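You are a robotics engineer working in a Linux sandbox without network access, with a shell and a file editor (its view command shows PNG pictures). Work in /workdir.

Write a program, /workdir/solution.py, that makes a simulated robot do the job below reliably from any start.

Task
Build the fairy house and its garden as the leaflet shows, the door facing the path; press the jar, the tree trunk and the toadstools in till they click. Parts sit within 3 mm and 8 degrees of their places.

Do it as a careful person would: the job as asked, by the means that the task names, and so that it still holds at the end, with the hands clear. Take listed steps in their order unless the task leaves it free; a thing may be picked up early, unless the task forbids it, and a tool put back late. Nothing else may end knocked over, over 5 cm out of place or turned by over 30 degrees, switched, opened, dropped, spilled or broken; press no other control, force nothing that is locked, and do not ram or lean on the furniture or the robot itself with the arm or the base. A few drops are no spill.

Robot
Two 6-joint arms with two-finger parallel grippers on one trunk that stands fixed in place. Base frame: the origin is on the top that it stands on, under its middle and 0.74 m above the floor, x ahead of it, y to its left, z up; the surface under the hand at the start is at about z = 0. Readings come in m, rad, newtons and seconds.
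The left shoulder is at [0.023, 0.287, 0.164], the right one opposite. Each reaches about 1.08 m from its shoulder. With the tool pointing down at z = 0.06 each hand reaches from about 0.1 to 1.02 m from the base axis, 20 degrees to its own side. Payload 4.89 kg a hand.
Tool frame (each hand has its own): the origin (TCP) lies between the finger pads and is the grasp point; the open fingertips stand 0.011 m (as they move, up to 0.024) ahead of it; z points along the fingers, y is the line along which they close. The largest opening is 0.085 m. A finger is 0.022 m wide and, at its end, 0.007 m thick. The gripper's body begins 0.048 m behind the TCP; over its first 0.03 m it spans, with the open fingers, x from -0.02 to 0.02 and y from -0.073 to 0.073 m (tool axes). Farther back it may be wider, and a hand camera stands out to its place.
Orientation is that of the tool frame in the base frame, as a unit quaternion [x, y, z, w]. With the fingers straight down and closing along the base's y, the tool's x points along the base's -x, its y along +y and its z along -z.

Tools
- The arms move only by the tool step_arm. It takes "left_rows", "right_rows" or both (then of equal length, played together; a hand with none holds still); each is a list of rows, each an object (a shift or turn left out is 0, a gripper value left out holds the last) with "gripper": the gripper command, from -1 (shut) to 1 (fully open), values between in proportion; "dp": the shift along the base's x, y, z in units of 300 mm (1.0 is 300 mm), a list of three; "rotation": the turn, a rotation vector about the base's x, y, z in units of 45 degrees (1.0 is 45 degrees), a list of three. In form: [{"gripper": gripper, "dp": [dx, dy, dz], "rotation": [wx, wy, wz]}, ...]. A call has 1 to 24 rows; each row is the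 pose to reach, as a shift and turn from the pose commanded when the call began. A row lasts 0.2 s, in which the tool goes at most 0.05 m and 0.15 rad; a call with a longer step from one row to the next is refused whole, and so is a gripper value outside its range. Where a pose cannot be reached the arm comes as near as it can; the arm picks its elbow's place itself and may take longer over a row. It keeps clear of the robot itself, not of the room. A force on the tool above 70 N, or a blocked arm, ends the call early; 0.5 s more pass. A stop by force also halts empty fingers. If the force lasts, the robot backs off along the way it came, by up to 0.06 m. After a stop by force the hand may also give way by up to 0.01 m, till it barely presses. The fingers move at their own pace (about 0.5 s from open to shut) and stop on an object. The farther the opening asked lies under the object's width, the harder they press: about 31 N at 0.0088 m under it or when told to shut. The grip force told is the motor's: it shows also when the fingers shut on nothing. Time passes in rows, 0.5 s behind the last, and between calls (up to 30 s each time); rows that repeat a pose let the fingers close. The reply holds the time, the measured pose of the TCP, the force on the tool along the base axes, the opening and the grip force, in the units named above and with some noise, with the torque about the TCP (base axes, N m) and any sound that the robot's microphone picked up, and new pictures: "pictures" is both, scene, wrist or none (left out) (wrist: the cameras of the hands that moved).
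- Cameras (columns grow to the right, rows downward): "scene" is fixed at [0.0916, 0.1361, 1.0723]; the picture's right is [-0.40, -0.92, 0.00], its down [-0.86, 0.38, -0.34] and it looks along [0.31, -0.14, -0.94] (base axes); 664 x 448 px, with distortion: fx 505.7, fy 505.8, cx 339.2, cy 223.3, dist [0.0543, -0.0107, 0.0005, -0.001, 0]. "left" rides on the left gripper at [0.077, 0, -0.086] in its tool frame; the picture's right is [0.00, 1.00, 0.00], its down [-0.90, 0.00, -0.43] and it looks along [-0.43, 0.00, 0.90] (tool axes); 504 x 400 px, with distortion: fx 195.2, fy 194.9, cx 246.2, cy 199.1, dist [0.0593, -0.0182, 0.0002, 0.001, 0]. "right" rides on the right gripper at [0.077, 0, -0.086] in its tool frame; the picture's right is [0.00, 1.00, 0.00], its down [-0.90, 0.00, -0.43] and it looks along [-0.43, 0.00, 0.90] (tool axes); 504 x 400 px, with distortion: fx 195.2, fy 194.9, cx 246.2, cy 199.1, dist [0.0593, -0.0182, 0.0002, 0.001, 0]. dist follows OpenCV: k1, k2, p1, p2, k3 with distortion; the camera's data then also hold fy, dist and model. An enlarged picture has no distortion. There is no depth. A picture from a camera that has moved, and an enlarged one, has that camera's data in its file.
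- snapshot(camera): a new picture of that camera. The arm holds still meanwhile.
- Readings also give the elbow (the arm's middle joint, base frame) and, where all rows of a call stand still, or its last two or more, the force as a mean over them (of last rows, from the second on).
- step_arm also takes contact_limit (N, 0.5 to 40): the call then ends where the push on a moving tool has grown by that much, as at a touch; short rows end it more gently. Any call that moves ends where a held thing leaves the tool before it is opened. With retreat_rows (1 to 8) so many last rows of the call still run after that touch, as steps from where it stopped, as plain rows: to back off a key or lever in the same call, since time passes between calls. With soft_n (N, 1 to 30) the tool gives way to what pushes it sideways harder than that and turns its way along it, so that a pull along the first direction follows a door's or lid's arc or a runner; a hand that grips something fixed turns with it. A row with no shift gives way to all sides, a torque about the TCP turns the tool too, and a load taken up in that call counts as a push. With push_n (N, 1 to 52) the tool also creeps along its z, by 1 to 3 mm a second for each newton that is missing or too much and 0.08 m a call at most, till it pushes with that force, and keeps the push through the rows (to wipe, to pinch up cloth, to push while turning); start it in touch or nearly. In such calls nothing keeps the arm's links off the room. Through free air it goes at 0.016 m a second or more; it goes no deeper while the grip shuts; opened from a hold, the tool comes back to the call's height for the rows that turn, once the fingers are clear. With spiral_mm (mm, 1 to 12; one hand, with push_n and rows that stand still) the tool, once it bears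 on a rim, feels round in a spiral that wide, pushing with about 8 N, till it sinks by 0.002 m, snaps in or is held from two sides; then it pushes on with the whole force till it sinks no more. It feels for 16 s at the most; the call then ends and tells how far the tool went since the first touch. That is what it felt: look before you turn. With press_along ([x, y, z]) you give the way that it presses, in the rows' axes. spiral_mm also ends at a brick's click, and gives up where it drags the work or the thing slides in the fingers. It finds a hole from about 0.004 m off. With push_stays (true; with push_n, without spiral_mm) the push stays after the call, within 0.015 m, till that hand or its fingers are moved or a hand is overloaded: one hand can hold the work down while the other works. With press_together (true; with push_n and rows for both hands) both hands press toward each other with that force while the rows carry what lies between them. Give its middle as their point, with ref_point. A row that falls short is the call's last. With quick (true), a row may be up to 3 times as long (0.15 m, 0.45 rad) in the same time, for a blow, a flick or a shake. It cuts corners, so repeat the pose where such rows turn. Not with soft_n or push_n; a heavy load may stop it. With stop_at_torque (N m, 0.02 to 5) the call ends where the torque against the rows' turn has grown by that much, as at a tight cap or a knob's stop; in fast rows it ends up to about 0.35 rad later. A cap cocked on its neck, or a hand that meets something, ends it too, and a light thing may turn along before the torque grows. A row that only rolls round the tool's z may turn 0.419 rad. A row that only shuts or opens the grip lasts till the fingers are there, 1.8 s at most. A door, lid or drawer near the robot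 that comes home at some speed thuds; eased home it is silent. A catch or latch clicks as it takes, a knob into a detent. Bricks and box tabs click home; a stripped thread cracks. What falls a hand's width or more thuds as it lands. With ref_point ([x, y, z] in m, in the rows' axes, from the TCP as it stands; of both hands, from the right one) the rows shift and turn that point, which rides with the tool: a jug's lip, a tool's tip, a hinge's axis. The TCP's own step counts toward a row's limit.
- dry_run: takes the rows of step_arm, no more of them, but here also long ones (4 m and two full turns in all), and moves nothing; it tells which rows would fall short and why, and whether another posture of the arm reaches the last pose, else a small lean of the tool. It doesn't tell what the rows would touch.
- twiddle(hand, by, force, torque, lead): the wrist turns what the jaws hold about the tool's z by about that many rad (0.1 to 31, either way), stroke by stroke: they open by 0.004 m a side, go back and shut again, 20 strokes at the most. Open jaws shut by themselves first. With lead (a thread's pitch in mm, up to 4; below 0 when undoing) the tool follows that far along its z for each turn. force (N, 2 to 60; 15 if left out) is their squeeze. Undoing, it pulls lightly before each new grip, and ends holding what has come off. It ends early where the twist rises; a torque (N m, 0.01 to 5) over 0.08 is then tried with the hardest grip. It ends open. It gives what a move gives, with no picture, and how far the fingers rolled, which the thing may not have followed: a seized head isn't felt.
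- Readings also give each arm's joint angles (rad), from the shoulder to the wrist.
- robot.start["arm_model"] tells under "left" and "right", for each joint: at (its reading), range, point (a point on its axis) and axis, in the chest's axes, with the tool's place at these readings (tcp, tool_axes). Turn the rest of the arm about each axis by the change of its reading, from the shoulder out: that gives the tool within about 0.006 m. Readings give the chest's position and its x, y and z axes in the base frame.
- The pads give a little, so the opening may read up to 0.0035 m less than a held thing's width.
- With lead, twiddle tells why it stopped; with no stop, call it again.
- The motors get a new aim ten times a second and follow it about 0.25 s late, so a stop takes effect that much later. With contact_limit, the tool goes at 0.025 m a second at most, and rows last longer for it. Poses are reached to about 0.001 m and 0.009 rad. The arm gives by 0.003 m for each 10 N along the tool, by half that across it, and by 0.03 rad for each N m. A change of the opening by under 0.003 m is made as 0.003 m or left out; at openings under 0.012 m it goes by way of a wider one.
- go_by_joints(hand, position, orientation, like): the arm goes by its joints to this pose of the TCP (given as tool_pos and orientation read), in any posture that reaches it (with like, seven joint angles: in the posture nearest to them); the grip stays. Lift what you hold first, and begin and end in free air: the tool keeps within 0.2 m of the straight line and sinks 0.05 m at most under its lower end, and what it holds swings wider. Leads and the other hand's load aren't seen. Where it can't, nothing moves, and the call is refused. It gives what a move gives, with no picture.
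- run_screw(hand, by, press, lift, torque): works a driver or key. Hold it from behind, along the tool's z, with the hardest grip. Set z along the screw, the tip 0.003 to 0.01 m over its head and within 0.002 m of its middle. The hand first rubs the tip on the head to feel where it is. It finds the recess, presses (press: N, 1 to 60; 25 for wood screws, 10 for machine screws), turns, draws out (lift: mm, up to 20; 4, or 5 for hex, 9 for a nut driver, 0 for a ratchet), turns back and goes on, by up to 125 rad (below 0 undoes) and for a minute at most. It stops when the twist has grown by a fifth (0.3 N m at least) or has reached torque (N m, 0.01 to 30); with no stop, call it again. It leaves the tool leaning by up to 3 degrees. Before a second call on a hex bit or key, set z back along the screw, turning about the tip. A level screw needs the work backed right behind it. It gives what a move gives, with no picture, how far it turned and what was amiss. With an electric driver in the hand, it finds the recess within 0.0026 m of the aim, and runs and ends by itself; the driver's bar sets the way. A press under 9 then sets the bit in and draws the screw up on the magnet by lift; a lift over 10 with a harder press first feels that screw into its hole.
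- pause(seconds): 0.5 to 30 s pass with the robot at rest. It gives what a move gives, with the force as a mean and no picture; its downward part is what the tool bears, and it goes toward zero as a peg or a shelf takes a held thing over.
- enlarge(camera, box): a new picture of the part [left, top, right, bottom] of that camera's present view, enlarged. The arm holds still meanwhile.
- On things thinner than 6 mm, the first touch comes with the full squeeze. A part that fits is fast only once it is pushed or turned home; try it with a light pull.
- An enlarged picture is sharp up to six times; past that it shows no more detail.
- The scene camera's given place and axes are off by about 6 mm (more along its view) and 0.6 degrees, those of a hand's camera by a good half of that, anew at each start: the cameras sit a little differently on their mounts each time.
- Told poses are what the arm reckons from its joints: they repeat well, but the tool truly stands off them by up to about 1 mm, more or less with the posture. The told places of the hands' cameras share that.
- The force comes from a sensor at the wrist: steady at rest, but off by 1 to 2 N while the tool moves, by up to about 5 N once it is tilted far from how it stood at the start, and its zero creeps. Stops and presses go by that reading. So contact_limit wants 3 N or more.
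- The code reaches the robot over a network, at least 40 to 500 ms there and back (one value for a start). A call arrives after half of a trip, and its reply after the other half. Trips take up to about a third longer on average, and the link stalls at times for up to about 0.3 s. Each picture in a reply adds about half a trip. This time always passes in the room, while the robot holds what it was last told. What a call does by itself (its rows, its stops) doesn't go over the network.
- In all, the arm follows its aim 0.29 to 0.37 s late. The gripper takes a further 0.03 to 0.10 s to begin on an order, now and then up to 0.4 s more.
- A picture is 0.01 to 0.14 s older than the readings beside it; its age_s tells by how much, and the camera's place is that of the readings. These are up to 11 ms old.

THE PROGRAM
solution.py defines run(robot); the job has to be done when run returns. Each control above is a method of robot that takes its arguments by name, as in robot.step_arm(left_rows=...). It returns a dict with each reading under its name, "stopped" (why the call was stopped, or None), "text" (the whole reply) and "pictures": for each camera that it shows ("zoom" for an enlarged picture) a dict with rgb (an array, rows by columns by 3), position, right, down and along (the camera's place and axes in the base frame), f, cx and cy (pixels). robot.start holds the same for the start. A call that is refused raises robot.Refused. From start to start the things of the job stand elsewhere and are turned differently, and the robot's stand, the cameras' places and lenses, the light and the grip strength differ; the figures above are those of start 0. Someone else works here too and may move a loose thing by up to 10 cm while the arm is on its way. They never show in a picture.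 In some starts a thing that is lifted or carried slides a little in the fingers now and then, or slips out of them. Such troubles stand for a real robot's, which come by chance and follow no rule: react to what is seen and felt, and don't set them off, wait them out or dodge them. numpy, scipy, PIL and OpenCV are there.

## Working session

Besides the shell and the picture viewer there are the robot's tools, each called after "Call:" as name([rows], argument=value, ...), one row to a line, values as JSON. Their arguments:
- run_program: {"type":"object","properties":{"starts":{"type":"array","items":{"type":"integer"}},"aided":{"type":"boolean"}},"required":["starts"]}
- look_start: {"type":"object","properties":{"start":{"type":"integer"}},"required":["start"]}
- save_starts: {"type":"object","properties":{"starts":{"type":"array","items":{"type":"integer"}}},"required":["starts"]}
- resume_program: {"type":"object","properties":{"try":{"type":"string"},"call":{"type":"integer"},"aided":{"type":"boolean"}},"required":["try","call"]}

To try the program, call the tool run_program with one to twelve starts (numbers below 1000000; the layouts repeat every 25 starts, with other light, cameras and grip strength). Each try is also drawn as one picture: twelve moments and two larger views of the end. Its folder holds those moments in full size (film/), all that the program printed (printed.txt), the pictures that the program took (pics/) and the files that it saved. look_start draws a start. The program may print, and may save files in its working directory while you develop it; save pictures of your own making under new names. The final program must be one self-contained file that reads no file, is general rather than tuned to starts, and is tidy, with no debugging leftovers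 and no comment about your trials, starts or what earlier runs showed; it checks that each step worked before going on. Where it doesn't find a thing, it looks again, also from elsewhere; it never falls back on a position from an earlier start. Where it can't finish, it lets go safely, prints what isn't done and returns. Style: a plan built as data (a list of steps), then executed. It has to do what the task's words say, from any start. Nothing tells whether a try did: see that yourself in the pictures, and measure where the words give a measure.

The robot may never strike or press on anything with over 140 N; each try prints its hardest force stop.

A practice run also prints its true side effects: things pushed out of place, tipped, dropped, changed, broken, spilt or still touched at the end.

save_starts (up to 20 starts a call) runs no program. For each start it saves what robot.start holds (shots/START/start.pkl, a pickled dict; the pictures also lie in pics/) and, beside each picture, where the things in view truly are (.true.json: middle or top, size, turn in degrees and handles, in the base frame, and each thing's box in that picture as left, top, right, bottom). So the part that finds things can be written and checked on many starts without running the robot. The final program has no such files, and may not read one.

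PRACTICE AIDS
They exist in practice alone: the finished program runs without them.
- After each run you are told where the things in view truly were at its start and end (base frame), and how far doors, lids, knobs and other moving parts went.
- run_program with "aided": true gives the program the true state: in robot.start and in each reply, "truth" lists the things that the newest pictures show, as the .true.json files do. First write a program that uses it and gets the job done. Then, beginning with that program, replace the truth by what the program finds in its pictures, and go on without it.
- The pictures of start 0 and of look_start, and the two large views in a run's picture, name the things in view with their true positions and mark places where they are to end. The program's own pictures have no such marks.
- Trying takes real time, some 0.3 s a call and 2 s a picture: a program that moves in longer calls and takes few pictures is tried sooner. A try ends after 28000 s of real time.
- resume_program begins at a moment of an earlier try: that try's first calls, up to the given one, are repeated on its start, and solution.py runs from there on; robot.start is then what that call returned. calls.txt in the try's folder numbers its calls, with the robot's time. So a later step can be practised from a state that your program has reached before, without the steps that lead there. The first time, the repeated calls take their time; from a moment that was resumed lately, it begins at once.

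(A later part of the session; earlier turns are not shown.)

```bash
cd /workdir; cat src/50_view.py src/55_fit.py; cat dev/rec.py
```

```text
# ---------------------------------------------------------------- taking pictures

PICTURE = np.array([504, 400])
LEANS = [direction(azimuth, lean) for lean in (14, 27, 45) for azimuth in range(0, 360, 30)] + [UP]
LOOKS = np.array([tool_facing(yaw, pitch) for yaw in range(-180, 180, 20) for pitch in (-30, -15, 0, 15, 30, 45)])


class View:
    """An undistorted picture from a hand's camera, with the pose of the camera and of the hand."""

    def __init__(self, picture, hand, mount, tool, opening):
        self.rgb = np.asarray(picture["rgb"], np.uint8)
        self.focal, self.middle = picture["f"], np.array([picture["cx"], picture["cy"]])
        self.told = shift(*picture["position"])
        self.told[:3, :3] = np.c_[picture["right"], picture["down"], picture["along"]]
        self.camera = self.told @ mount
        self.hand, self.tool, self.opening = hand, tool, opening
        self.smooth = cv2.GaussianBlur(self.rgb.astype(np.float32), (0, 0), 0.9)
        self.size = np.array(self.rgb.shape[1::-1])
        self.spread = np.degrees(np.arctan(norm(self.size) / 2 / self.focal))
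        self.cast = np.zeros(3, np.float32)
        self.balance(self.smooth[::8, ::8].reshape(-1, 3))

    def balance(self, sample):
        """Finds the picture's colour cast and exposure from the large surfaces in it."""
        self.cast[2] = np.median(tints(sample)[:, 2])
        for _ in range(3):
            chances = self.likeness(sample)[:, GROUNDS, None]
            off = tints(sample)[:, None] - self.cast - MEANS[GROUNDS]
            self.cast += np.sum(chances * off, axis=(0, 1)) / (chances.sum() + 0.1 * len(sample))

    @property
    def eye(self):
        return self.camera[:3, 3]

    def project(self, points):
        local = (points - self.eye) @ self.camera[:3, :3]
        return local[..., :2] / np.maximum(local[..., 2:], 0.01) * self.focal + self.middle

    def shows(self, pixels, border=2):
        return ((pixels > border) & (pixels < self.size - 1 - border)).all(axis=-1)

    def ray(self, pixels):
        return np.insert((pixels - self.middle) / self.focal, 2, 1.0, axis=-1) @ self.camera[:3, :3].T

    def likeness(self, rgb):
        """For each pixel, the chance that it shows each of the colours."""
        seen, weights = tints(rgb).reshape(-1, 3) - self.cast, SPREADS ** -2
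        off = seen ** 2 @ weights.T - 2 * seen @ (MEANS * weights).T + np.sum(MEANS ** 2 * weights, axis=1)
        odds = (1 + off / 6) ** -4.5 / SPREADS.prod(axis=1)
        return (odds @ PASSES_FOR / odds.sum(axis=1, keepdims=True)).reshape(*rgb.shape[:-1], -1)


class Eyes:
    def __init__(self, robot, arms):
        self.robot, self.arms, self.room = robot, arms, arms.room
        self.mounts = {hand: np.eye(4) for hand in PARKED}

    def shoot(self, hand, target, radius):
        """An enlarged picture of the ball round a target, from where the hand is."""
        lens, tool = self.robot.start["pictures"][hand], self.arms.tool(hand)
        local = moved(inv(tool @ CAMERA), target)[0]
        half = np.clip(lens["f"] * radius / local[2], PICTURE[1] / 12, PICTURE[1] / 2) * PICTURE / PICTURE[1]
        middle = np.clip(local[:2] / local[2] * lens["f"] + (lens["cx"], lens["cy"]), half, PICTURE - half)
        box = [int(round(edge)) for edge in (*(middle - half), *(middle + half))]
        picture = self.robot.enlarge(camera=hand, box=box)["pictures"]["zoom"]
        return View(picture, hand, self.mounts[hand], tool, self.arms.opening(hand))

    def viewpoint(self, hand, target, radius, distance, taken=(), lean=27, thing=None):
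        """A free tool pose for seeing a target: from a new side, at about this lean, and with little travel."""
        sides = np.array(LEANS)
        cost = np.abs(angle(sides, UP) - lean) / 15
        for view in taken:
            cost = cost + np.maximum(0, 48 - angle(sides, view.eye - target)) / 6
        sight = target + sides[:, None] * np.arange(0.012, 0.25, 0.004)[:, None]
        cost = cost + 3 * sum(~self.room.relief(thing).below(sight, margin, 0) for margin in (0, 0.01))
        tools, costs = [], []
        for (way, way_cost), farther in product(zip(sides, cost), (0, 0.03, 0.06, 0.1)):
            cameras = shift(*(target + way * (distance + farther))) @ LOOKS @ shift(*-CAMERA[:3, 3])
            local = -way @ (cameras @ CAMERA)[:, :3, :3]
            spread = np.degrees(np.arctan(radius / (distance + farther)))
            across, down = np.degrees(np.arctan2(local[:, :2], local[:, 2:])).T
            framed = (down + min(spread, 22) < 6) & (down > -32) & (np.abs(across) < max(40 - spread, 14))
            tools.append(cameras[framed])
            costs.append((way_cost + 20 * farther + np.abs(across) / 40 + np.abs(down + 14) / 40)[framed])
        tools, costs = np.concatenate(tools), np.concatenate(costs)
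        travel = joints_for(hand, tools) - joints_for(hand, self.arms.tool(hand))
        costs = costs + np.nan_to_num(norm(travel, axis=1), nan=99) + angle(tools[:, :3, 2], -UP) / 40
        for best in islice(self.usable(hand, tools, np.argsort(costs), target, radius), 8):
            if self.arms.way(hand, self.arms.tool(hand), tools[best]) is not None:
                return tools[best], costs[best]
        return None, np.inf

    def usable(self, hand, tools, order, target, radius):
        """Goes through the numbers of the tool poses that are free and have the target in sight."""
        for batch in np.array_split(order, len(order) // 50 + 1):
            for opening in (WIDEST, 0):
                batch = batch[self.room.aloft(hand, tools[batch], opening, spare=SPARE)]
            if len(batch):
                yield from batch[self.room.in_sight(hand, tools[batch], target, radius)]

    def look(self, hand, target, radius, distance=0.22, **wishes):
        """Goes to a viewpoint and takes a picture; the other hand takes over if this one cannot get there."""
        tool, cost = self.viewpoint(hand, target, radius, distance, **wishes)
        if cost > 9:
            other_tool, other_cost = self.viewpoint(OTHER[hand], target, radius, distance, **wishes)
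            if other_cost + 4 < cost:
                hand, tool = OTHER[hand], other_tool
        if tool is None:
            raise Setback("no camera can be brought to see the place")
        self.arms.go(hand, tool)
        self.arms.grip(hand, WIDEST)
        return self.shoot(hand, target, radius)


# ---------------------------------------------------------------- fitting shapes to pictures

Stroke = namedtuple("Stroke", "depth piece points own")
Fit = namedtuple("Fit", "pose mount support")
FREELY = np.array([0.01, 0.01, 0.01, 0.3, 0.3, 0.3])
FLATLY = np.array([0.01, 0.01, 1e-6, 1e-6, 1e-6, 0.1])


def strokes(view, pieces, pose, own, others=()):
    """The pieces to be painted: not glass, not those sunk into other things, and no prints that face away."""
    found, depth = [], None
    for piece in pieces:
        middle = moved(pose, piece.middle)[0]
        if piece.faces is None:
            sunk = any(host.faces is None and host.size > piece.size and host.contains(local)
                       for other in others if norm(other.centre - middle) < other.radius
                       for local in moved(inv(other.pose), middle) for host in other.pieces)
            depth = None if sunk or piece.colour == "glass" else 9.0 if piece.size > 0.15 else norm(middle - view.eye)
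        if depth is not None and (piece.faces is None or unit(view.eye - middle) @ pose[:3, :3] @ piece.faces > 0.3):
            found.append(Stroke(depth, piece, moved(pose, piece.points), own))
    return found


def surroundings(view, others):
    """The strokes for the hand and for the other things in a view."""
    near = [other for other in others
            if angle(other.centre - view.eye, view.ray(view.size / 2)) < view.spread + 70 * other.radius / norm(other.centre - view.eye)]
    return (strokes(view, gripper(round(view.opening, 3)).pieces, view.tool, False)
            + [stroke for other in near for stroke in strokes(view, other.pieces, other.pose, False, set(near) - {other})])


def paint(layers, project, size):
    """Paints strokes from far to near; gives the image of their numbers (-1 for none) and their outlines."""
    layers = sorted(layers, key=lambda stroke: -stroke.depth)
    image, hulls = np.full(size[::-1], -1, np.int16), []
    for number, stroke in enumerate(layers):
        pixels = np.clip(project(stroke.points), -2e4, 2e4)
        hulls.append(cv2.convexHull(pixels.astype(np.float32), returnPoints=False)[:, 0])
        cv2.fillConvexPoly(image, np.rint(pixels[hulls[-1]] * 16).astype(np.int32), number, shift=4)
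    return layers, image, hulls


def outline(layers, view):
    """Points on the visible outlines of a thing's own strokes, their outward normals and their colours."""
    layers, image, hulls = paint(layers, view.project, view.size)
    colours = np.array([stroke.piece.colour for stroke in layers] + ["none"])
    points, normals, inks = [np.zeros((0, 3))], [np.zeros((0, 2))], [colours[:0]]
    for number, (stroke, hull) in enumerate(zip(layers, hulls)):
        if not stroke.own or len(hull) < 3:
            continue
        corners = stroke.points[np.r_[hull, hull[0]]]
        sides = np.diff(view.project(corners), axis=0)
        run = np.r_[0, np.cumsum(norm(sides, axis=1))]
        along = np.interp(np.linspace(0, run[-1], int(min(run[-1] / 4 + 4, 400)), endpoint=False), run, np.arange(len(run)))
        index = along.astype(int)
        spots = corners[index] + (along - index)[:, None] * (corners[index + 1] - corners[index])
        outward, pixels = unit(sides[index] @ [[0, -1], [1, 0]]), view.project(spots)
        inner, outer = (image[tuple(np.clip(np.rint(pixels + reach * outward), 0, view.size - 1).astype(int).T[::-1])]
                        for reach in (-1.2, 2))
        seen = view.shows(pixels) & (inner == number) & (outer < number) & (colours[outer] != stroke.piece.colour)
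        points.append(spots[seen])
        normals.append(outward[seen])
        inks.append(colours[inner[seen]])
    return np.vstack(points), np.vstack(normals), np.concatenate(inks)


def find_edges(view, pixels, normals, inks, reach):
    """How far along its normal the picture's edge lies from each outline pixel, and how clear that edge is."""
    steps = np.linspace(-1, 1, 2 * int(min(reach + 3, 24)) + 1) * (reach + 3)
    track = (pixels[:, None] + steps[:, None] * normals[:, None]).astype(np.float32)
    profile = cv2.remap(view.smooth, track, None, cv2.INTER_LINEAR, borderMode=cv2.BORDER_REPLICATE)
    slope = norm(np.gradient(profile @ OPPONENT, axis=1), axis=-1) / (profile.mean(axis=(1, 2))[:, None] + 25)
    own = np.take_along_axis(view.likeness(profile), np.array([COLOUR_INDEX[ink] for ink in inks])[:, None, None], -1)[..., 0]
    wide = np.pad(own, ((0, 0), (3, 3)), mode="edge")
    worth = slope * (0.25 + np.maximum(wide[:, :-6] - wide[:, 6:], -0.2)) * np.exp(-0.5 * (steps / reach * 1.3) ** 2)
    worth[:, 1:-1] *= (slope[:, 1:-1] >= slope[:, :-2]) & (slope[:, 1:-1] >= slope[:, 2:])
    best, rows = worth[:, 1:-1].argmax(axis=1) + 1, np.arange(len(pixels))
    before, peak, after = (slope[rows, best + k] for k in (-1, 0, 1))
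    fraction = np.clip(0.5 * (before - after) / np.minimum(before - 2 * peak + after, -1e-9), -0.5, 0.5)
    return steps[best] + fraction * (steps[1] - steps[0]), np.clip(worth[rows, best] / 0.02, 0, 1)


def refine(thing, pose, views, others, leeway=FREELY, frame=None, reaches=(4, 3, 2, 1.2, 0.8, 0.8), mount_leeway=1e-6):
    """Moves a thing's outline onto the edges in the views.

    `leeway` is how far it may be expected to shift along and turn about the axes of `frame`;
    `mount_leeway` is the same for the camera on its mount.  Gives the pose, the mount's change,
    and the share of the outline that has a clear edge under it.
    """
    frame = shift(*moved(pose, thing.middle)[0]) if frame is None else frame
    stiffness = np.r_[leeway, np.broadcast_to(mount_leeway, 6)] ** -2.0
    change, start, cameras, support = np.zeros(12), pose, [view.camera for view in views], 0.0
    settings = [surroundings(view, others) for view in views]
    for reach in reaches:
        rows, misses, weights, scales = [], [], [], []
        for view, setting in zip(views, settings):
            points, normals, inks = outline(setting + strokes(view, thing.pieces, pose, True, others), view)
            if len(points) == 0:
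                continue
            local = moved(inv(view.camera), points)
            density = view.focal / local[:, 2]
            miss, clear = find_edges(view, view.project(points), normals, inks, max(reach * MM * density.mean(), 2.0))
            pull = np.c_[normals, -np.sum(normals * local[:, :2], axis=1) / local[:, 2]]
            framed = pull @ view.camera[:3, :3].T @ frame[:3, :3]
            rows.append(np.c_[framed, np.cross(moved(inv(frame), points), framed), -pull, -np.cross(local, pull)])
            misses.append(miss / density)
            weights.append(clear)
            scales.append(np.maximum(0.3 * reach * MM, 0.6 / density))
        if not rows:
            break
        rows, misses, weights, scales = map(np.concatenate, (rows, misses, weights, scales))
        step = np.zeros(12)
        for _ in range(6):
            trust = weights / (1 + ((misses - rows @ step) / scales) ** 2) / (3 * scales) ** 2
            step = np.linalg.solve(rows.T * trust @ rows + np.diag(stiffness), rows.T * trust @ misses - stiffness * change)
        change += step
        support = float(np.sum(weights * (np.abs(misses - rows @ step) < 2 * scales)) / max(len(weights), 40))
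        pose = frame @ twist(change[:6]) @ inv(frame) @ start
        for view, camera in zip(views, cameras):
            view.camera = camera @ twist(change[6:])
    return Fit(pose, twist(change[6:]), support)




# ---- dev only: recording
import pickle, time, traceback
REC=[]; PR=[]; XY=[]; STATE={'robot':None,'tag':'','truth':None,'b':None}
def log(*a):
    b=STATE['b']; print('%6.1f'%b.arms.reading['t'],*a,file=LOG,flush=True)
def V6(T): return np.r_[T[:3,3]*1000,np.degrees(cv2.Rodrigues(T[:3,:3])[0][:,0])].round(1).tolist()
def desc(th,pose=None):
    pose=th.pose if pose is None else pose
    if pose is None: return 'None'
    return '%s tilt %.0f dir %.0f yaw %.0f'%((moved(pose,th.middle)[0]*1000).round(1).tolist(),angle(pose[:3,2],UP),heading(pose[:3,2]),heading(pose[:3,0]))
KINDS={'garden slab':'slab','small electric candle':'candle','spotted roof':'roof','chimney pot':'pot','tree crown':'crown','little bird':'bird','picket fence':'fence','garden arch':'arch','cottage jar':'jar','tree trunk':'trunk','toadstool':'red toadstool'}
def truth_things(truth):
    out=[]
    for t in truth:
        if t['name'] in KINDS:
            th=Thing(KINDS[t['name']],KINDS[t['name']]); R=turn('z',float(t['yaw']))@turn('x',float(t['tilt'])); th.pose=shift(*t['centre'])@R@shift(*-th.middle); out.append(th)
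    return out
def vs_truth(th,pose=None):
    pose=th.pose if pose is None else pose
    if pose is None or not STATE['truth']: return ''
    c=moved(pose,th.middle)[0]; L=[t for t in STATE['truth'] if KINDS.get(t['name'],'').split()[-1:]==th.kind.split()[-1:]]
    if not L: return '| not in truth'
    t=min(L,key=lambda t:norm(c-t['centre'])); return '| err %s true tilt %s yaw %s'%(((c-t['centre'])*1000).round(1).tolist(),t['tilt'],t['yaw'])
class Spy:
    def __init__(s,r): s.r=r; s.start=r.start; s.Refused=r.Refused; s.n=0
    def enlarge(s,**k):
        s.n+=1; o=s.r.enlarge(**k); STATE['truth']=o.get('truth'); return o
    def step_arm(s,**k):
        s.n+=1; o=s.r.step_arm(**k); h='left' if 'left_rows' in k else 'right'
        extra=[l[:110] for l in o.get('text','').split('\n') if l.startswith(('heard','the ')) ]
        if STATE['tag'].startswith('press '): PR.append('%.1f/%s%s'%(o[h+'_tool_pos'][2]*1000,','.join('%.0f'%x for x in np.array(o[h+'_force'])-STATE['b'].arms.idle_force),' SNAP' if extra else '')); XY.append(o[h+'_tool_pos'][:2])
        if o['stopped'] or extra and not STATE['tag'].startswith('press ') or 'push_n' in k: print('%6.1f'%o['t'],'   #%d'%s.n,{a:b for a,b in k.items() if 'rows' not in a and a!='press_along'},np.round(np.array(o[h+'_tool_pos'])*1000,1).tolist(),o[h+'_force'],o[h+'_width'],(o['stopped'] or '').replace('the force on the tool changed by as much as was asked','touch')[7:100],extra,file=LOG,flush=True)
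        return o
def wrap(cls,name,before=None,after=None):
    f=getattr(cls,name)
    def g(self,*a,**k):
        old=STATE['tag']; STATE['tag']=name+' '+(a[0].name if a and hasattr(a[0],'name') else '') if name not in('shoot','lower','grip') else old
        if before: before(self,*a,**k)
        try: r=f(self,*a,**k)
        except Setback as e: log('  !',name,e); raise
        finally: STATE['tag']=old
        if after: after(self,r,*a,**k)
        return r
    setattr(cls,name,g)
def _shot(self,v,*a,**k):
    REC.append(dict(tag=STATE['tag'],hand=v.hand,png=cv2.imencode('.png',v.rgb)[1].tobytes(),f=v.focal,middle=v.middle,told=v.told,camera=v.camera,tool=v.tool,opening=v.opening,truth=STATE['truth'],t=self.arms.reading['t'],n=self.robot.n,things=[(t.name,t.kind,None if t.pose is None else t.pose.copy()) for t in self.room.things.values()]))
wrap(Eyes,'shoot',after=_shot)
LAST={}
_pin,_ref=pinpoint,refine
def pinpoint(*a,**k):
    m=_pin(*a,**k); LAST['score']=m.score
    if STATE['tag'].startswith(('search','find_support')): log('    hunch',a[0].kind,'%.2f'%m.score,desc(a[0],m.pose) if m.pose is not None else None)
    return m
def refine(*a,**k):
    f=_ref(*a,**k); LAST['support']=f.support; LAST['fit']=f; LAST['from']=a[1]; return f
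wrap(Finder,'examine',after=lambda s,r,th:log('examine',th.name,'pic',len(REC),'%.2f'%LAST['score'],desc(th),th.facing_known,vs_truth(th)))
wrap(Finder,'track',after=lambda s,r,th,*a:log('track',th.name,'pic',len(REC),'sup %.2f'%LAST['support'],'moved',((th.centre-moved(LAST['from'],th.middle)[0])*1000).round(1).tolist(),vs_truth(th)))
wrap(Finder,'in_hand',after=lambda s,r,th,h,g:log('in_hand',th.name,'pic',len(REC),'sup %.2f'%LAST['support'],'foot moved',((inv(r)-inv(g))[:3,3]*1000).round(1).tolist(),'rot',V6(inv(r)@g)[3:],'belief',vs_truth(th,s.arms.tool(h)@inv(g))))
wrap(Hands,'bring',after=lambda s,r,th,m,e:log('  brought: slid %.1f'%(1000*slid(th,s.grip,m.grip)),vs_truth(th,s.arms.tool(m.hand)@inv(s.grip)) if s.bias is not None else ''))
wrap(Finder,'calibrate',after=lambda s,r,h:log('calibrate',h,len(r),'sup %.2f'%LAST['support'],V6(s.eyes.mounts[h]),desc(s.room.slab),vs_truth(s.room.slab)))
for _n in('search','find_support','find_slab','look_round','search_everywhere'): wrap(Finder,_n)
wrap(Finder,'check_slab',after=lambda s,r:log('check_slab','sup %.2f'%LAST['support'],desc(s.room.slab),vs_truth(s.room.slab)))
wrap(Finder,'map_the_table',after=lambda s,r:[log('mapped',t.name,desc(t)) for t in s.room.things.values()])
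wrap(Planner,'plan',after=lambda s,m,th,g:log('PLAN',th.name,'#%d'%s.arms.robot.n,m.hand,'cost %.1f'%m.cost,'w %.0f'%(m.family.width*1000),'exact' if m.family.exact else 'PINCH','open %.0f/%.0f'%(m.pick_opening*1000,m.put_opening*1000),'lean %.0f/%.0f'%tuple(angle((p@m.grip)[:3,2],-UP) for p in(th.pose,m.end)),'to',desc(th,m.end)))
wrap(Arms,'lower',after=lambda s,r,h,p:log('  lower short %.1f'%(r*1000)))
wrap(Hands,'pick_up',after=lambda s,r,th,m:log('  holding %.1f'%(s.arms.opening(m.hand)*1000)))
wrap(Arms,'press',before=lambda s,h,f,t:(PR.clear(),XY.clear(),XY.append(s.tool(h)[:2,3]),PR.append('%.1f'%(s.tool(h)[2,3]*1000))),after=lambda s,r,h,f,t:log('  press',f,'%.1f:'%(t*1000),' '.join(PR),'drift',((np.array(XY[-1])-XY[0])*1000).round(1).tolist()))
wrap(Hands,'press_home',before=lambda s,th:log('PRESS',th.name))
wrap(Builder,'build',after=lambda s,r,st:log('BUILT',st.name,(s.misfit(st)[0]*1000).round(1).tolist(),'%.1f'%s.misfit(st)[1],'cpu %.0f'%time.process_time()))
wrap(Builder,'inspect',after=lambda s,r:log('inspect',[x.name for x in r]))
_init=Builder.__init__
def _i(self,robot): _init(self,robot); STATE['b']=self
Builder.__init__=_i
_run=run
def run(robot):
    global LOG
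    LOG=open('log.txt','w')
    try: _run(Spy(robot))
    except Exception: traceback.print_exc(); print(traceback.format_exc(),file=LOG)
    finally: LOG.close(); pickle.dump(dict(rec=REC,truth=robot.start.get('truth')),open('rec.pkl','wb')); print(len(REC),'pictures, t',STATE['b'].arms.reading['t'],'cpu %.0f'%time.process_time())
```

```bash
cd /workdir; cat src/60_search.py src/65_label.py | cut -c1-170; cat dev/fake.py; cat dev/s15.py dev/load.py
```

```text
# ---------------------------------------------------------------- searching pictures for a thing

Match = namedtuple("Match", "score pose")

# The tilts in which a thing may be found, each with the turns about its own axis that look different.
ROUND = (0,)
ATTITUDES = {
    "slab": {0: range(0, 360, 6)},
    "board": {0: range(0, 180, 6)},
    "leaflet": {0: range(-120, -59, 5)},
    "candle": dict.fromkeys((0, 25, 90, 135), ROUND),
    "jar": dict.fromkeys((0, 72, 90, 108, 180), ROUND),
    "yellow toadstool": dict.fromkeys((0, 25, 50, 73, 95, 115, 138, 160, 180), ROUND),
    "red toadstool": dict.fromkeys((0, 25, 50, 73, 95, 115, 138, 160, 180), ROUND),
    "trunk": dict.fromkeys((0, 70, 90, 110), ROUND),
    "crown": dict.fromkeys((0, 30, 60, 90), ROUND),
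    "bird": {0: range(0, 360, 30), 60: (-90, 90), 88: (-120, -60, 0, 60, 120), 112: (-120, -60, 0, 60, 120), 145: (-90, 90)},
    "roof": dict.fromkeys((0, 15, 120), ROUND),
    "pot": dict.fromkeys((0, 30, 60, 88, 120, 180), ROUND),
    "fence": {0: range(0, 180, 12), 65: (0,), 90: (0, 90), 115: (0,), 180: range(0, 180, 15)},
    "arch": {0: range(0, 180, 12), 72: (0,), 90: (0, 90), 108: (0,)},
}


@lru_cache(maxsize=None)
def attitudes(kind):
    found = []
    for tilt, rolls in ATTITUDES[kind].items():
        count = max(1, round((30 if kind in ("fence", "arch", "trunk", "jar") else 18) * np.sin(np.radians(tilt))))
        found += [turn("z", 360 * k / count) @ turn("x", tilt) @ turn("z", roll) for k in range(count) for roll in rolls]
    return found


def level_grid(cell, half):
    steps = np.arange(-half, half + 1) * cell
    return np.stack([*np.meshgrid(steps, steps), np.zeros((len(steps),) * 2)], -1)


def edge_field(channels):
    """The way and the strength of the edges in an image's channels, as the two parts of the doubled angle."""
    across, down = (np.array([cv2.Sobel(channel, cv2.CV_32F, *order, scale=1 / 8) for channel in channels])
                    for order in ((1, 0), (0, 1)))
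    return np.sum([across ** 2 - down ** 2, 2 * across * down], axis=1), np.sum(across ** 2 + down ** 2, axis=0)


def widened(mask, cells=1):
    return cv2.dilate(mask.astype(np.uint8), None, iterations=cells) > 0


class Chart:
    """A view redrawn on a level grid round a point, as evidence of each colour and of edges."""

    def __init__(self, view, centre, cell, half, others):
        self.view, self.centre, self.cell = view, centre, cell
        pixels = view.project(centre + level_grid(cell, half)).astype(np.float32)
        blur = max(0.6, 0.4 * cell * view.focal / norm(centre - view.eye))
        rgb = cv2.remap(cv2.GaussianBlur(view.rgb.astype(np.float32), (0, 0), blur), pixels, None, cv2.INTER_LINEAR,
                        borderMode=cv2.BORDER_REPLICATE)
        layers, numbers, _ = paint(surroundings(view, others), view.project, view.size)
        numbers = cv2.remap(numbers, pixels, None, cv2.INTER_NEAREST, borderValue=-1)
        self.known = np.array([stroke.piece.colour for stroke in layers] + ["none"])[numbers]
        self.seen = view.shows(pixels) & (self.known != "hand")
        self.colours = np.moveaxis(view.likeness(rgb), -1, 0).copy()
        for name in {stroke.piece.colour for stroke in layers} & set(COLOURS) - {"wood", "lawn"}:
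            self.colours[COLOUR_INDEX[name]] *= ~widened(self.known == name)
        self.colours[:, ~self.seen] = self.colours[:, self.seen].mean(axis=1, keepdims=True) if self.seen.any() else 0
        ways, power = edge_field(np.moveaxis(np.log(rgb + 15) @ OPPONENT, -1, 0))
        unexplained = ~widened(~self.seen) & (cv2.dilate(numbers, None) == cv2.erode(numbers, None))
        self.edges = np.array([cv2.GaussianBlur(way * unexplained / (power + 0.045 ** 2), (0, 0), 0.6) for way in ways])

    @cached_property
    def spectra(self):
        return fft.rfft2(np.r_[self.colours, self.edges], [fft.next_fast_len(len(self.seen), real=True)] * 2)

    def response(self, layers, half):
        """How well the strokes fit (about 1 at best), for each level shift that the chart has room for."""
        def flatten(points):
            rays = points - self.view.eye
            hits = self.view.eye + rays * (self.centre[2] - self.view.eye[2]) / np.minimum(rays[:, 2:], -0.02)
            return (hits - self.centre)[:, :2] / self.cell + half

        layers, numbers, _ = paint(layers, flatten, (2 * half + 1,) * 2)
        inks = np.array([2 * COLOUR_INDEX[stroke.piece.colour] + (stroke.piece.faces is not None) if stroke.own else -1
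                         for stroke in layers] + [-1])[numbers]
        present = np.unique(inks[inks >= 0])
        colours, printed = np.divmod(present, 2)
        shifts, size = len(self.seen) - 2 * half, [self.spectra.shape[1]] * 2
        if printed.all():
            return np.zeros((shifts, shifts))
        masks = (inks == present[:, None, None]).astype(np.float32)
        shares = masks.sum(axis=(1, 2)) ** 0.7
        shares = np.where(printed, 0.2, shares / shares[printed == 0].sum())
        bands = [cv2.dilate(mask, None, iterations=3) - mask for mask in masks]
        ways, power = edge_field(masks)
        kernels = [share * (mask / mask.sum() - band / max(band.sum(), 1)) for share, mask, band in zip(shares, masks, bands)]
        spectra = fft.rfft2(np.r_[kernels, ways / max(power.sum(), 1)], size)
        return 0.6 * fft.irfft2(np.sum(spectra.conj() * self.spectra[[*colours, -2, -1]], axis=0), size)[:shifts, :shifts]


def grain(thing):
    """The cell size for charting a thing, and how many cells its image may reach from its middle."""
    cell = float(np.clip(thing.radius / 22, 0.0009, 0.006))
    return cell, int(min(1.5 * thing.radius + 0.008, thing.radius + 0.03) / cell) + 3


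def agreement(thing, pose, views, others):
    """How well the views bear out that a thing has this pose."""
    centre, (cell, half) = moved(pose, thing.middle)[0], grain(thing)
    scores, weights = [], []
    for view in views:
        chart = Chart(view, centre, cell, half, others)
        layers = surroundings(view, others) + strokes(view, thing.pieces, pose, True, others)
        scores.append(chart.response(layers, half)[0, 0])
        weights.append(chart.seen[half // 2:-half // 2, half // 2:-half // 2].mean())
    return float(np.sum(scores) / max(np.sum(weights), 0.7))


def scan(thing, views, others, place, span, ground, count=3):
    """The best few rough poses of a thing that rests within `span` of a place."""
    cell, half = grain(thing)
    reach = int(span / cell)
    offsets = level_grid(cell, reach)
    floor = ground.at(place + offsets).round(3)
    levels = {0.0: widened(floor == 0, int(0.008 / cell))}
    levels.update({float(level): floor == level for level in np.float32([0.018, 0.022, 0.032])})
    levels = {level: allowed for level, allowed in levels.items() if allowed.any()}
    if not (levels and views):
        return []
    centre = np.r_[place[:2], np.mean(list(levels)) + min(thing.middle[2], 0.03) * (thing.kind != "leaflet")]
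    charts = [Chart(view, centre, cell, half + reach, others) for view in views]
    cover = sum(cv2.blur(chart.seen.astype(np.float32), (half, half))[half:-half, half:-half] for chart in charts)
    bodies = [piece for piece in thing.pieces if piece.colour != "peg" or piece.middle[2] > PEG_LENGTH]
    matches = []
    for attitude, (level, allowed) in product(attitudes(thing.kind), levels.items()):
        middle, lowest = moved(attitude, thing.middle)[0], moved(attitude, thing.points)[:, 2].min()
        in_hole = level > 0 and attitude[2, 2] > 0.99 and len(bodies) < len(thing.pieces)
        pose = shift(*(centre - middle)[:2], level - lowest - PEG_LENGTH * in_hole) @ attitude
        scores = sum(chart.response(strokes(chart.view, bodies if in_hole else thing.pieces, pose, True), half)
                     for chart in charts) / np.maximum(cover, 0.7)
        best = np.unravel_index(np.where(allowed, scores, -1).argmax(), scores.shape)
        matches.append(Match(scores[best], shift(*offsets[best]) @ pose))
    return sorted(matches, key=lambda match: -match.score)[:count]


def pinpoint(thing, views, others, place, span, ground, count=3, guesses=()):
    """The best fitted pose of a thing near a place, and its score; a guess that holds up counts a little more."""
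    leeway = FLATLY if thing.kind in SUPPORTS else FREELY if len(views) > 1 else FREELY * (1, 1, 0.1, 1, 1, 1)
    reaches = np.geomspace(np.clip(140 * thing.radius, 3, 10), 0.8, 7)
    rough = [match.pose for match in scan(thing, views, others, place, span, ground, count)]
    best, best_merit = Match(0.0, None), 0.0
    for number, pose in enumerate([*guesses, *rough]):
        fit = refine(thing, pose, views, others, leeway, reaches=reaches)
        score = agreement(thing, fit.pose, views, others)
        merit = score + 0.6 * fit.support + 0.05 * (number < len(guesses))
        if merit > best_merit:
            best, best_merit = Match(score, fit.pose), merit
    return best


def hunches(thing, views, others, place, span, count):
    """The places where the views show a patch of the thing's colours that nothing known explains."""
    main = max(thing.pieces, key=lambda piece: piece.size)
    cell, half = 0.003, int(span / 0.003)
    centre, width = np.r_[place[:2], 0.025], max(np.sort(np.ptp(main.points, axis=0))[1] / 4 / cell, 1.5)
    weights, votes, voters = np.zeros(len(COLOURS), np.float32), 0, 0
    weights[COLOUR_INDEX["cream"]] = 0.3 * any(piece.colour == "cream" for piece in thing.pieces)
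    weights[COLOUR_INDEX[main.colour]] = 1
    for view in views:
        chart = Chart(view, centre, cell, half, others)
        usable = chart.seen & ~widened(chart.known == "paper", 4) & ~widened(~np.isin(chart.known, ("none", "wood", "lawn")))
        patch = np.tensordot(weights, np.maximum(chart.colours - 0.35, 0), 1) * usable
        patch = cv2.GaussianBlur(patch, (0, 0), width) - cv2.GaussianBlur(patch, (0, 0), 4 * width)
        edginess = cv2.GaussianBlur(norm(chart.edges, axis=0), (0, 0), 2 * width)
        votes, voters = votes + cv2.dilate(patch * edginess, None, iterations=2), voters + usable
    votes = cv2.GaussianBlur(votes / np.maximum(voters, 1.5), (0, 0), 1.5)
    places = []
    while len(places) < count and votes.max() > 0.001:
        row, column = np.unravel_index(votes.argmax(), votes.shape)
        places.append(centre + cell * np.array([column - half, row - half, 0]))
        cv2.circle(votes, (int(column), int(row)), int(max(0.025, 0.9 * thing.radius) / cell), 0, -1)
    return places


def best_views(views, place, count=3):
    """The sharpest few views of a place, from different sides."""
    chosen = []
    for view in sorted(views, key=lambda view: norm(view.eye - place) / view.focal):
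        if (view.shows(view.project(place), 0.02 * view.focal / norm(view.eye - place))
                and all(angle(view.eye - place, other.eye - place) > 15 for other in chosen)):
            chosen.append(view)
    return chosen[:count]
# ---------------------------------------------------------------- the jar's label

LABEL_RADIUS, LABEL_MIDDLE = 0.029, 0.04525
STONES = np.arange(18, 27, 0.5) * MM            # heights of the stonework, next to the mouth
DOOR = np.arange(22, 46, 1.0) * MM              # heights at which the door has its full width
DOOR_WIDTH = 46                                 # degrees
UPENDED = shift(z=2 * LABEL_MIDDLE) @ turn("x", 180)


def unwrap(pose, view, heights):
    """The tints of a band of the label, a column a degree, and how squarely the view shows each of them."""
    normals = np.c_[circle(360), np.zeros(360)]
    points = LABEL_RADIUS * normals + heights[:, None, None] * UP
    facing = np.sum(unit(moved(inv(pose), view.eye) - points) * normals, axis=-1)
    pixels = view.project(moved(pose, points)).astype(np.float32)
    band = tints(cv2.remap(view.smooth, pixels, None, cv2.INTER_LINEAR)) - view.cast
    return band, np.maximum(facing - 0.15, 0) * view.shows(pixels)


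def stonework(pose, views):
    """How much of the band where the stones should be is darker than the paper beside it."""
    total, weight = 0.0, 1e-6
    for view in views:
        band, facing = unwrap(pose, view, STONES)
        shade = np.percentile(band[..., 2], 75, axis=0) - band[..., 2]
        total += np.sum(facing * np.clip(shade / 0.08 - 1, 0, 1))
        weight += facing.sum()
    return total / weight


def door_turn(pose, views):
    """How far the jar must be turned about its axis to have the blue door on its -y side; None if no door shows."""
    blue, weight = np.zeros(360), np.zeros(360)
    for view in views:
        band, facing = unwrap(pose, view, DOOR)
        blue += np.sum(facing * np.clip((band[..., 1] - band[..., 0]) / 0.35 - 0.2, 0, 1), axis=0)
        weight += facing.sum(axis=0)
    blue = np.where(weight > 0.3, blue / np.maximum(weight, 1e-6) - 0.5, 0)
    offsets = (np.arange(360) - np.arange(360)[:, None] + 180) % 360 - 180
    template = np.where(np.abs(offsets) <= DOOR_WIDTH / 2, 1, -1) * (np.abs(offsets) <= DOOR_WIDTH / 2 + 10)
    door = int(np.argmax(template @ blue))
    if template[door] @ blue < 0.36 * np.abs(template[door]).sum():
        return None
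    share = np.abs(template[door]) * (blue + 0.5)
    return door + offsets[door] @ share / share.sum() + 90
# kinematic stand-in for the robot with a flat-colour renderer: checks the program's logic only
import pickle,numpy as np,cv2,sys
sys.path.insert(0,'/workdir')
import solution as S
from solution import *
NAMES={v:k for k,v in KINDS.items()}; NAMES['yellow toadstool']='toadstool'
def rgb_of(c):
    if c=='hand': return np.array([25,25,28.])
    r,b,l=MEANS[COLOUR_INDEX[c]]; g=l+4.85-(r+b)/3
    return np.clip(np.exp([g+r,g,g+b])-8,0,255)
def world(n):
    for s,sup,out,m in pickle.load(open('/workdir/dev/fits.pkl','rb')):
        if s==n: return [Thing(k,k,p) for k,p in sup]+[Thing(k,k,p) for i,sc,k,p,tp,dt in out if p is not None]
class Fake:
    class Refused(Exception): pass
    def __init__(s,n):
        s.start=pickle.load(open(f'/workdir/shots/{n}/start.pkl','rb')); s.r=dict(s.start); s.calls=0; s.things=world(n); s.held=None
        s.rng=np.random.default_rng(0); s.jar=[t for t in s.things if t.kind=='jar'][0]
        S.stonework=lambda pose,views: pose[:3,2]@s.jar.pose[:3,2]
        S.door_turn=lambda pose,views: heading((inv(pose)@s.jar.pose)[:3,0])
    def tool(s,h):
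        T=shift(*s.r[h+'_tool_pos']); T[:3,:3]=Rotation.from_quat(s.r[h+'_orientation']).as_matrix(); return T
    def step_arm(s,**k):
        s.r=dict(s.r); s.calls+=1; s.r['stopped']=None; s.r['text']=''
        for h in('left','right'):
            rows=k.get(h+'_rows')
            if not rows: continue
            assert len(rows)<=24
            p=np.zeros(3);R=Rotation.identity(); g=None
            for r in rows:
                p1=np.array(r.get('dp',[0,0,0]))*0.3;R1=Rotation.from_rotvec(np.array(r.get('rotation',[0,0,0]))*np.pi/4)
                assert np.linalg.norm(p1-p)<0.0501 and (R1*R.inv()).magnitude()<0.1501,(np.linalg.norm(p1-p),(R1*R.inv()).magnitude())
                p,R=p1,R1
                if 'gripper' in r: g=(r['gripper']+1)*0.0425
            s.r[h+'_tool_pos']=list(np.array(s.r[h+'_tool_pos'])+p); s.r[h+'_orientation']=list((R*Rotation.from_quat(s.r[h+'_orientation'])).as_quat()); s.r['t']+=0.2*len(rows)+0.7
            T=s.tool(h)
            if s.held and s.held[0]==h: s.held[1].pose=T@s.held[2]
            if g is not None:
                old=s.r[h+'_width']; s.r[h+'_width']=g
                if g>old: s.held=None
                else:
                    tip=fingertip(old); P=np.stack(np.meshgrid(np.arange(-.011,.0111,.002),np.arange(-old/2,old/2,.0003),np.arange(tip-.035,tip,.002)),-1).reshape(-1,3)
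                    for t in s.things:
                        if t.kind in SUPPORTS or norm(t.centre-T[:3,3])>0.08: continue
                        L=moved(inv(t.pose)@T,P); m=np.any([pc.contains(L) for pc in t.pieces if pc.faces is None],axis=0)
                        if m.any() and np.ptp(P[m,1])>g:
                            t.pose=T@shift(y=-(P[m,1].max()+P[m,1].min())/2)@inv(T)@t.pose; s.r[h+'_width']=np.ptp(P[m,1]); s.held=(h,t,inv(T)@t.pose); break
            if 'contact_limit' in k and s.held and s.held[1].pose[2,2]>.99 and abs(s.held[1].pose[2,3]-{'jar':.022,'trunk':.011,'red toadstool':.011,'yellow toadstool':.011}.get(s.held[1].kind,9))<.003: s.r['text']='heard: snap'
        return s.r
    def enlarge(s,camera,box):
        s.r['t']+=0.5
        T=s.tool(camera); C=T@CAMERA; L=s.start['pictures'][camera]; k=504/(box[2]-box[0])
        pic=dict(rgb=np.full((400,504,3),128,'u1'),f=L['f']*k,cx=(L['cx']-box[0])*k,cy=(L['cy']-box[1])*k,position=C[:3,3],right=C[:3,0],down=C[:3,1],along=C[:3,2])
        v=View(pic,camera,np.eye(4),T,min(s.r[camera+'_width'],WIDEST))
        layers,im,_=paint(surroundings(v,s.things),lambda p:(v.project(p)+0.5)*2-0.5,v.size*2)
        pal=np.array([rgb_of(l.piece.colour) for l in layers]+[rgb_of('table')],np.float32)
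        pic['rgb']=np.clip(cv2.resize(pal[im],(504,400),interpolation=cv2.INTER_AREA)+s.rng.normal(0,2,(400,504,3)),0,255).astype('u1')
        truth=[dict(name=NAMES[t.kind],centre=t.centre,tilt=round(angle(t.pose[:3,2],UP)),yaw=round(heading(t.pose[:3,0]))) for t in s.things if t.kind in NAMES]
        return {'pictures':{'zoom':pic},'truth':truth}
if __name__=='__main__':
    import os,time
    for n in map(int,sys.argv[1:]):
        os.makedirs(f'/workdir/dev/fk/{n}',exist_ok=True); os.chdir(f'/workdir/dev/fk/{n}'); S.REC.clear(); r=Fake(n); print('== start',n,len(r.things)); S.run(r); print('calls',r.calls)
import sys,pickle; sys.path.insert(0,'/workdir')
from solution import *
def state(path,i=-1):
    R=pickle.load(open(path,'rb'))['rec'][i]
    things=[Thing(n,k,p) for n,k,p in R['things']]; room=Room(things)
    class Rb: start={}
    arms=Arms(Rb,room); arms.active=R['hand']; return room,arms,Planner(arms)
if __name__=='__main__':
  for n in (2,13):
    room,arms,pl=state(f'fk/{n}/rec.pkl'); th=room.things['bird']; print(n,desc(th),th.pose[2,:3].round(2))
    seat=room.slab.pose@shift(*np.r_[TRUNK_SEAT,89]*MM)
    for fam in grasps(th,th.pose):
        ok=np.isfinite(lean_cost(th.pose[None,2,:3],fam.tools)+lean_cost(UP[None],fam.tools))[:,0]
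        T=fam.tools[ok]
        if not len(T): print('none'); continue
        f=gripper(round(fam.width+SLACK,3)); rel=room.relief(th)
        pf=rel.below(moved(th.pose@T,f.fingers),.002,.0012); pb=rel.below(moved(th.pose@T,f.body),.006,.005); sf=rel.below(moved(seat@T,f.fingers),.002,.0012); sf4=rel.below(moved(shift(z=.004)@seat@T,f.fingers),.002,.0012)
        print('w %.1f'%(fam.width*1000),len(T),'pick fingers',pf.sum(),'body',pb.sum(),'both',(pf&pb).sum(),'seat fingers',sf.sum(),'pick&seat',(pf&pb&sf).sum(),(pf&pb&sf4).sum(),[(h,int((room.finger_room(h,th.pose@T,fam.width+SLACK,th)>0).sum())) for h in PARKED])
import pickle,glob,sys,cv2,numpy as np
sys.path.insert(0,'/workdir'); sys.path.insert(0,'/workdir/dev')
from solution import *
def load(path):
    d=pickle.load(open(path+'/rec.pkl','rb')); out=[]
    for r in d['rec']:
        T=r['told']; v=View(dict(rgb=cv2.imdecode(np.frombuffer(r['png'],'u1'),1),f=r['f'],cx=r['middle'][0],cy=r['middle'][1],position=T[:3,3],right=T[:3,0],down=T[:3,1],along=T[:3,2]),r.get('hand',r['tag'].split()[-1]),inv(T)@r['camera'],r['tool'],r['opening'])
        v.tag=r['tag']; v.truth=r.get('truth'); v.rec=r; out.append(v)
    return out,d['truth']
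def montage(ims,cols,scale=1,out='/workdir/dev/a.png',tags=None):
    o=[]
    for i,im in enumerate(ims):
        im=np.ascontiguousarray(im[:,:,::-1])
        if scale!=1: im=cv2.resize(im,None,fx=scale,fy=scale,interpolation=cv2.INTER_AREA if scale<1 else cv2.INTER_CUBIC)
        if tags: cv2.putText(im,tags[i],(2,11),0,0.4,(0,255,255),1)
        o.append(im)
    H=max(i.shape[0] for i in o); W=max(i.shape[1] for i in o)
    o=[cv2.copyMakeBorder(i,0,H-i.shape[0],0,W-i.shape[1],0) for i in o]
    while len(o)%cols: o.append(np.zeros_like(o[0]))
    cv2.imwrite(out,np.vstack([np.hstack(o[i:i+cols]) for i in range(0,len(o),cols)]))
STARTS=[0,1,2,3,6,7,8,9,10,13,16,21]
def draw(v,thing,pose,others=(),col=(0,255,255),im=None,k=1):
    im=(v.rgb.copy() if k==1 else cv2.resize(v.rgb,None,fx=k,fy=k,interpolation=cv2.INTER_CUBIC)) if im is None else im
    pts,n,inks=outline(surroundings(v,others)+strokes(v,thing.pieces,pose,True,others),v)
    for p in (v.project(pts)+0.5)*k-0.5: cv2.circle(im,tuple(np.rint(p*16).astype(int)),10,col,-1,cv2.LINE_AA,4)
    return im
CAL=np.array([0.003]*3+[0.006]*3)
def calibrate(V,truth):
    things=truth_things(truth); slab=[t for t in things if t.kind=='slab'][0]; out={}
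    for h in('left','right'):
        vs=[v for v in V if v.hand==h and v.tag.startswith('cal')]
        p,m,_=refine(slab,slab.pose,vs,[],FLATLY,reaches=(7,6,4,3,2,1.2,0.8,0.8),mount_leeway=CAL)
        for v in V:
            if v.hand==h: v.camera=v.told@m
        out[h]=p,m
    return things,slab,out
def vec(T): return np.r_[T[:3,3]*1000,np.degrees(cv2.Rodrigues(T[:3,:3])[0][:,0])]
def fitted(starts=None):
    for s,sup,out,m in pickle.load(open('/workdir/dev/fits.pkl','rb')):
        if starts is not None and s not in starts: continue
        V,truth=load(f'/workdir/runs/011_start{s}')
        for v in V: v.camera=v.told@m[v.hand]
        parts=[]
        for i,sc,k,p,tp,dt in out:
            if p is None: continue
            th=Thing(k,k,p); th.views=[v for v in V if v.tag.startswith('close') and v.tag.split()[-2]==str(i)]; th.true=tp; parts.append(th)
        yield s,V,[Thing(k,k,p) for k,p in sup],parts
```

```bash
cd /workdir; for s in 2 13; do echo == $s; grep -v hunch runs/015_start$s/log.txt | grep -A4 "PLAN bird" | grep -E "PLAN bird|holding|closed to" | cut -c1-150 | head -24; grep "examine bird" runs/015_start$s/log.txt | cut -c1-140 | head -8; done
```

```text
== 2
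 595.9 PLAN bird #344 left cost 13.3 w 25 exact open 39/31 lean 70/37 to [400.3, 85.8, 112.0] tilt 0 dir -38 yaw -90
 609.7   holding 21.5
 659.6 PLAN bird #381 left cost 2.7 w 38 PINCH open 46/52 lean 0/0 to [405.0, 194.6, 25.9] tilt 88 dir -155 yaw 121
 681.2   holding 23.2
 696.9 PLAN bird #400 left cost 8.0 w 19 exact open 33/33 lean 6/82 to [400.2, 86.1, 106.0] tilt 0 dir -38 yaw -60
 719.6   holding 15.9
 758.6 PLAN bird #430 left cost 0.8 w 16 exact open 30/30 lean 0/0 to [400.3, 85.8, 106.0] tilt 0 dir -38 yaw -90
 772.8   holding 15.7
 791.2 PLAN bird #450 left cost 0.6 w 16 exact open 30/30 lean 0/0 to [400.3, 85.8, 106.0] tilt 0 dir -38 yaw -90
 806.9   holding 15.7
 823.5 PLAN bird #470 left cost 0.6 w 16 exact open 30/30 lean 0/0 to [400.3, 85.8, 106.0] tilt 0 dir -38 yaw -90
 838.2   holding 15.9
 855.6 PLAN bird #490 left cost 0.6 w 16 exact open 30/30 lean 0/0 to [400.3, 85.8, 106.0] tilt 0 dir -38 yaw -90
 871.4   holding 15.9
 888.4 PLAN bird #510 left cost 0.6 w 16 exact open 30/30 lean 0/0 to [400.3, 85.8, 106.0] tilt 0 dir -38 yaw -90
 903.5   holding 15.7
 920.6 PLAN bird #530 left cost 0.6 w 16 exact open 30/30 lean 0/0 to [400.3, 85.8, 106.0] tilt 0 dir -38 yaw -90
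 936.1   holding 15.9
 953.2 PLAN bird #550 left cost 0.6 w 16 exact open 30/30 lean 0/0 to [400.3, 85.8, 106.0] tilt 0 dir -38 yaw -90
 968.2   holding 15.9
 985.1 PLAN bird #570 left cost 0.6 w 16 exact open 30/30 lean 0/0 to [400.3, 85.8, 106.0] tilt 0 dir -38 yaw -90
1001.3   holding 15.7
1018.4 PLAN bird #590 left cost 0.6 w 16 exact open 30/30 lean 0/0 to [400.3, 85.8, 106.0] tilt 0 dir -38 yaw -90
1033.7   holding 15.9
 595.9 examine bird pic 94 0.78 [185.3, 450.7, 8.1] tilt 107 dir 15 yaw -132 True | err [1.3, -0.3, 0.1] true tilt 107 yaw -130.0
 638.7 examine bird pic 101 0.03 None True 
 659.6 examine bird pic 106 0.66 [413.8, 155.0, 8.1] tilt 88 dir -155 yaw 121 True | err [-0.2, 0.0, 0.1] true tilt 88 yaw 123.0
 696.9 examine bird pic 109 0.78 [403.8, 206.1, 26.6] tilt 88 dir -145 yaw -57 True | err [0.8, 0.1, -0.4] true tilt 88 yaw -57.0
 758.6 examine bird pic 115 0.82 [402.9, 89.6, 106.1] tilt 0 dir 50 yaw -29 True | err [-0.1, -0.4, 0.1] true tilt 3 yaw -29.0
 791.2 examine bird pic 121 0.76 [401.7, 89.5, 106.5] tilt 0 dir 74 yaw -90 True | err [-0.3, 0.5, 0.5] true tilt 2 yaw -90.0
 823.5 examine bird pic 127 0.75 [402.0, 89.4, 106.5] tilt 0 dir 63 yaw -90 True | err [0.0, 0.4, 0.5] true tilt 2 yaw -90.0
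 855.6 examine bird pic 133 0.83 [401.8, 89.5, 106.3] tilt 0 dir 80 yaw -89 True | err [-0.2, 0.5, 0.3] true tilt 2 yaw -90.0
== 13
 749.2 PLAN bird #469 left cost 16.1 w 25 exact open 31/39 lean 12/90 to [391.4, 13.8, 105.9] tilt 0 dir 146 yaw 89
 761.2   holding 24.3
 823.4 PLAN bird #512 right cost 7.1 w 25 exact open 33/39 lean 4/4 to [240.0, 53.6, 8.6] tilt 110 dir 68 yaw 23
 850.1   ! pick_up the fingers closed to 16 mm on the bird, which is not as planned
 891.4 PLAN bird #543 right cost 11.4 w 23 exact open 33/37 lean 4/90 to [391.7, 15.2, 105.9] tilt 0 dir 152 yaw -76
 908.5   ! pick_up the fingers closed to 16 mm on the bird, which is not as planned
 949.7 PLAN bird #572 left cost 8.6 w 23 exact open 37/37 lean 22/68 to [390.7, 14.9, 111.9] tilt 0 dir 154 yaw 89
 973.2   ! pick_up the fingers closed to 16 mm on the bird, which is not as planned
1008.9 PLAN bird #601 left cost 11.4 w 23 exact open 37/37 lean 5/90 to [390.7, 14.5, 105.9] tilt 0 dir 160 yaw 119
1025.0   ! pick_up the fingers closed to 16 mm on the bird, which is not as planned
1059.5 PLAN bird #628 left cost 10.1 w 19 exact open 33/33 lean 6/83 to [390.7, 14.5, 105.9] tilt 0 dir 165 yaw 119
1074.9   holding 15.6
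1132.8 PLAN bird #667 left cost 7.3 w 19 exact open 33/33 lean 21/68 to [390.7, 14.6, 111.9] tilt 0 dir 169 yaw 89
1145.6   holding 15.6
1202.7 PLAN bird #708 left cost 10.6 w 19 exact open 33/33 lean 4/90 to [391.7, 14.3, 105.9] tilt 0 dir 174 yaw -136
1221.0   holding 16.0
1248.6 PLAN bird #735 left cost 1.4 w 16 exact open 30/30 lean 0/0 to [390.7, 14.8, 105.9] tilt 0 dir 174 yaw 89
1263.0   holding 15.6
1281.8 PLAN bird #755 left cost 0.8 w 16 exact open 30/30 lean 0/0 to [390.7, 14.8, 105.9] tilt 0 dir 174 yaw 89
1302.7   holding 15.6
1319.0 PLAN bird #776 left cost 1.2 w 16 exact open 30/30 lean 0/0 to [390.7, 14.8, 105.9] tilt 0 dir 174 yaw 89
1340.9   holding 16.0
1384.4 PLAN bird #818 left cost 5.6 w 23 exact open 37/37 lean 7/7 to [270.0, 9.5, 9.1] tilt 103 dir 32 yaw 97
1401.5   holding 20.9
 749.2 examine bird pic 120 0.84 [286.2, 485.2, 8.5] tilt 88 dir 134 yaw -144 True | err [0.2, 0.2, 0.5] true tilt 88 yaw -146.0
 791.9 examine bird pic 126 0.04 None True 
 823.4 examine bird pic 131 0.80 [228.1, -38.0, 8.6] tilt 110 dir 8 yaw -37 True | err [0.1, 1.0, 0.6] true tilt 110 yaw -37.0
 891.4 examine bird pic 140 0.88 [225.5, -30.8, 7.5] tilt 88 dir 8 yaw 101 True | err [0.5, 1.2, -0.5] true tilt 88 yaw 100.0
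 949.7 examine bird pic 149 0.85 [217.8, -28.3, 9.0] tilt 90 dir 15 yaw 104 True | err [0.8, -0.3, 1.0] true tilt 88 yaw 101.0
1008.9 examine bird pic 158 0.87 [211.6, -21.7, 8.1] tilt 88 dir 18 yaw 105 True | err [-0.4, 0.3, 0.1] true tilt 88 yaw 105.0
1059.5 examine bird pic 167 0.88 [205.5, -16.6, 8.2] tilt 88 dir 14 yaw 102 True | err [-0.5, -0.6, -0.8] true tilt 88 yaw 102.0
1132.8 examine bird pic 178 0.89 [201.5, -11.6, 9.1] tilt 88 dir 21 yaw 110 True | err [-0.5, 0.4, 0.1] true tilt 88 yaw 110.0
```

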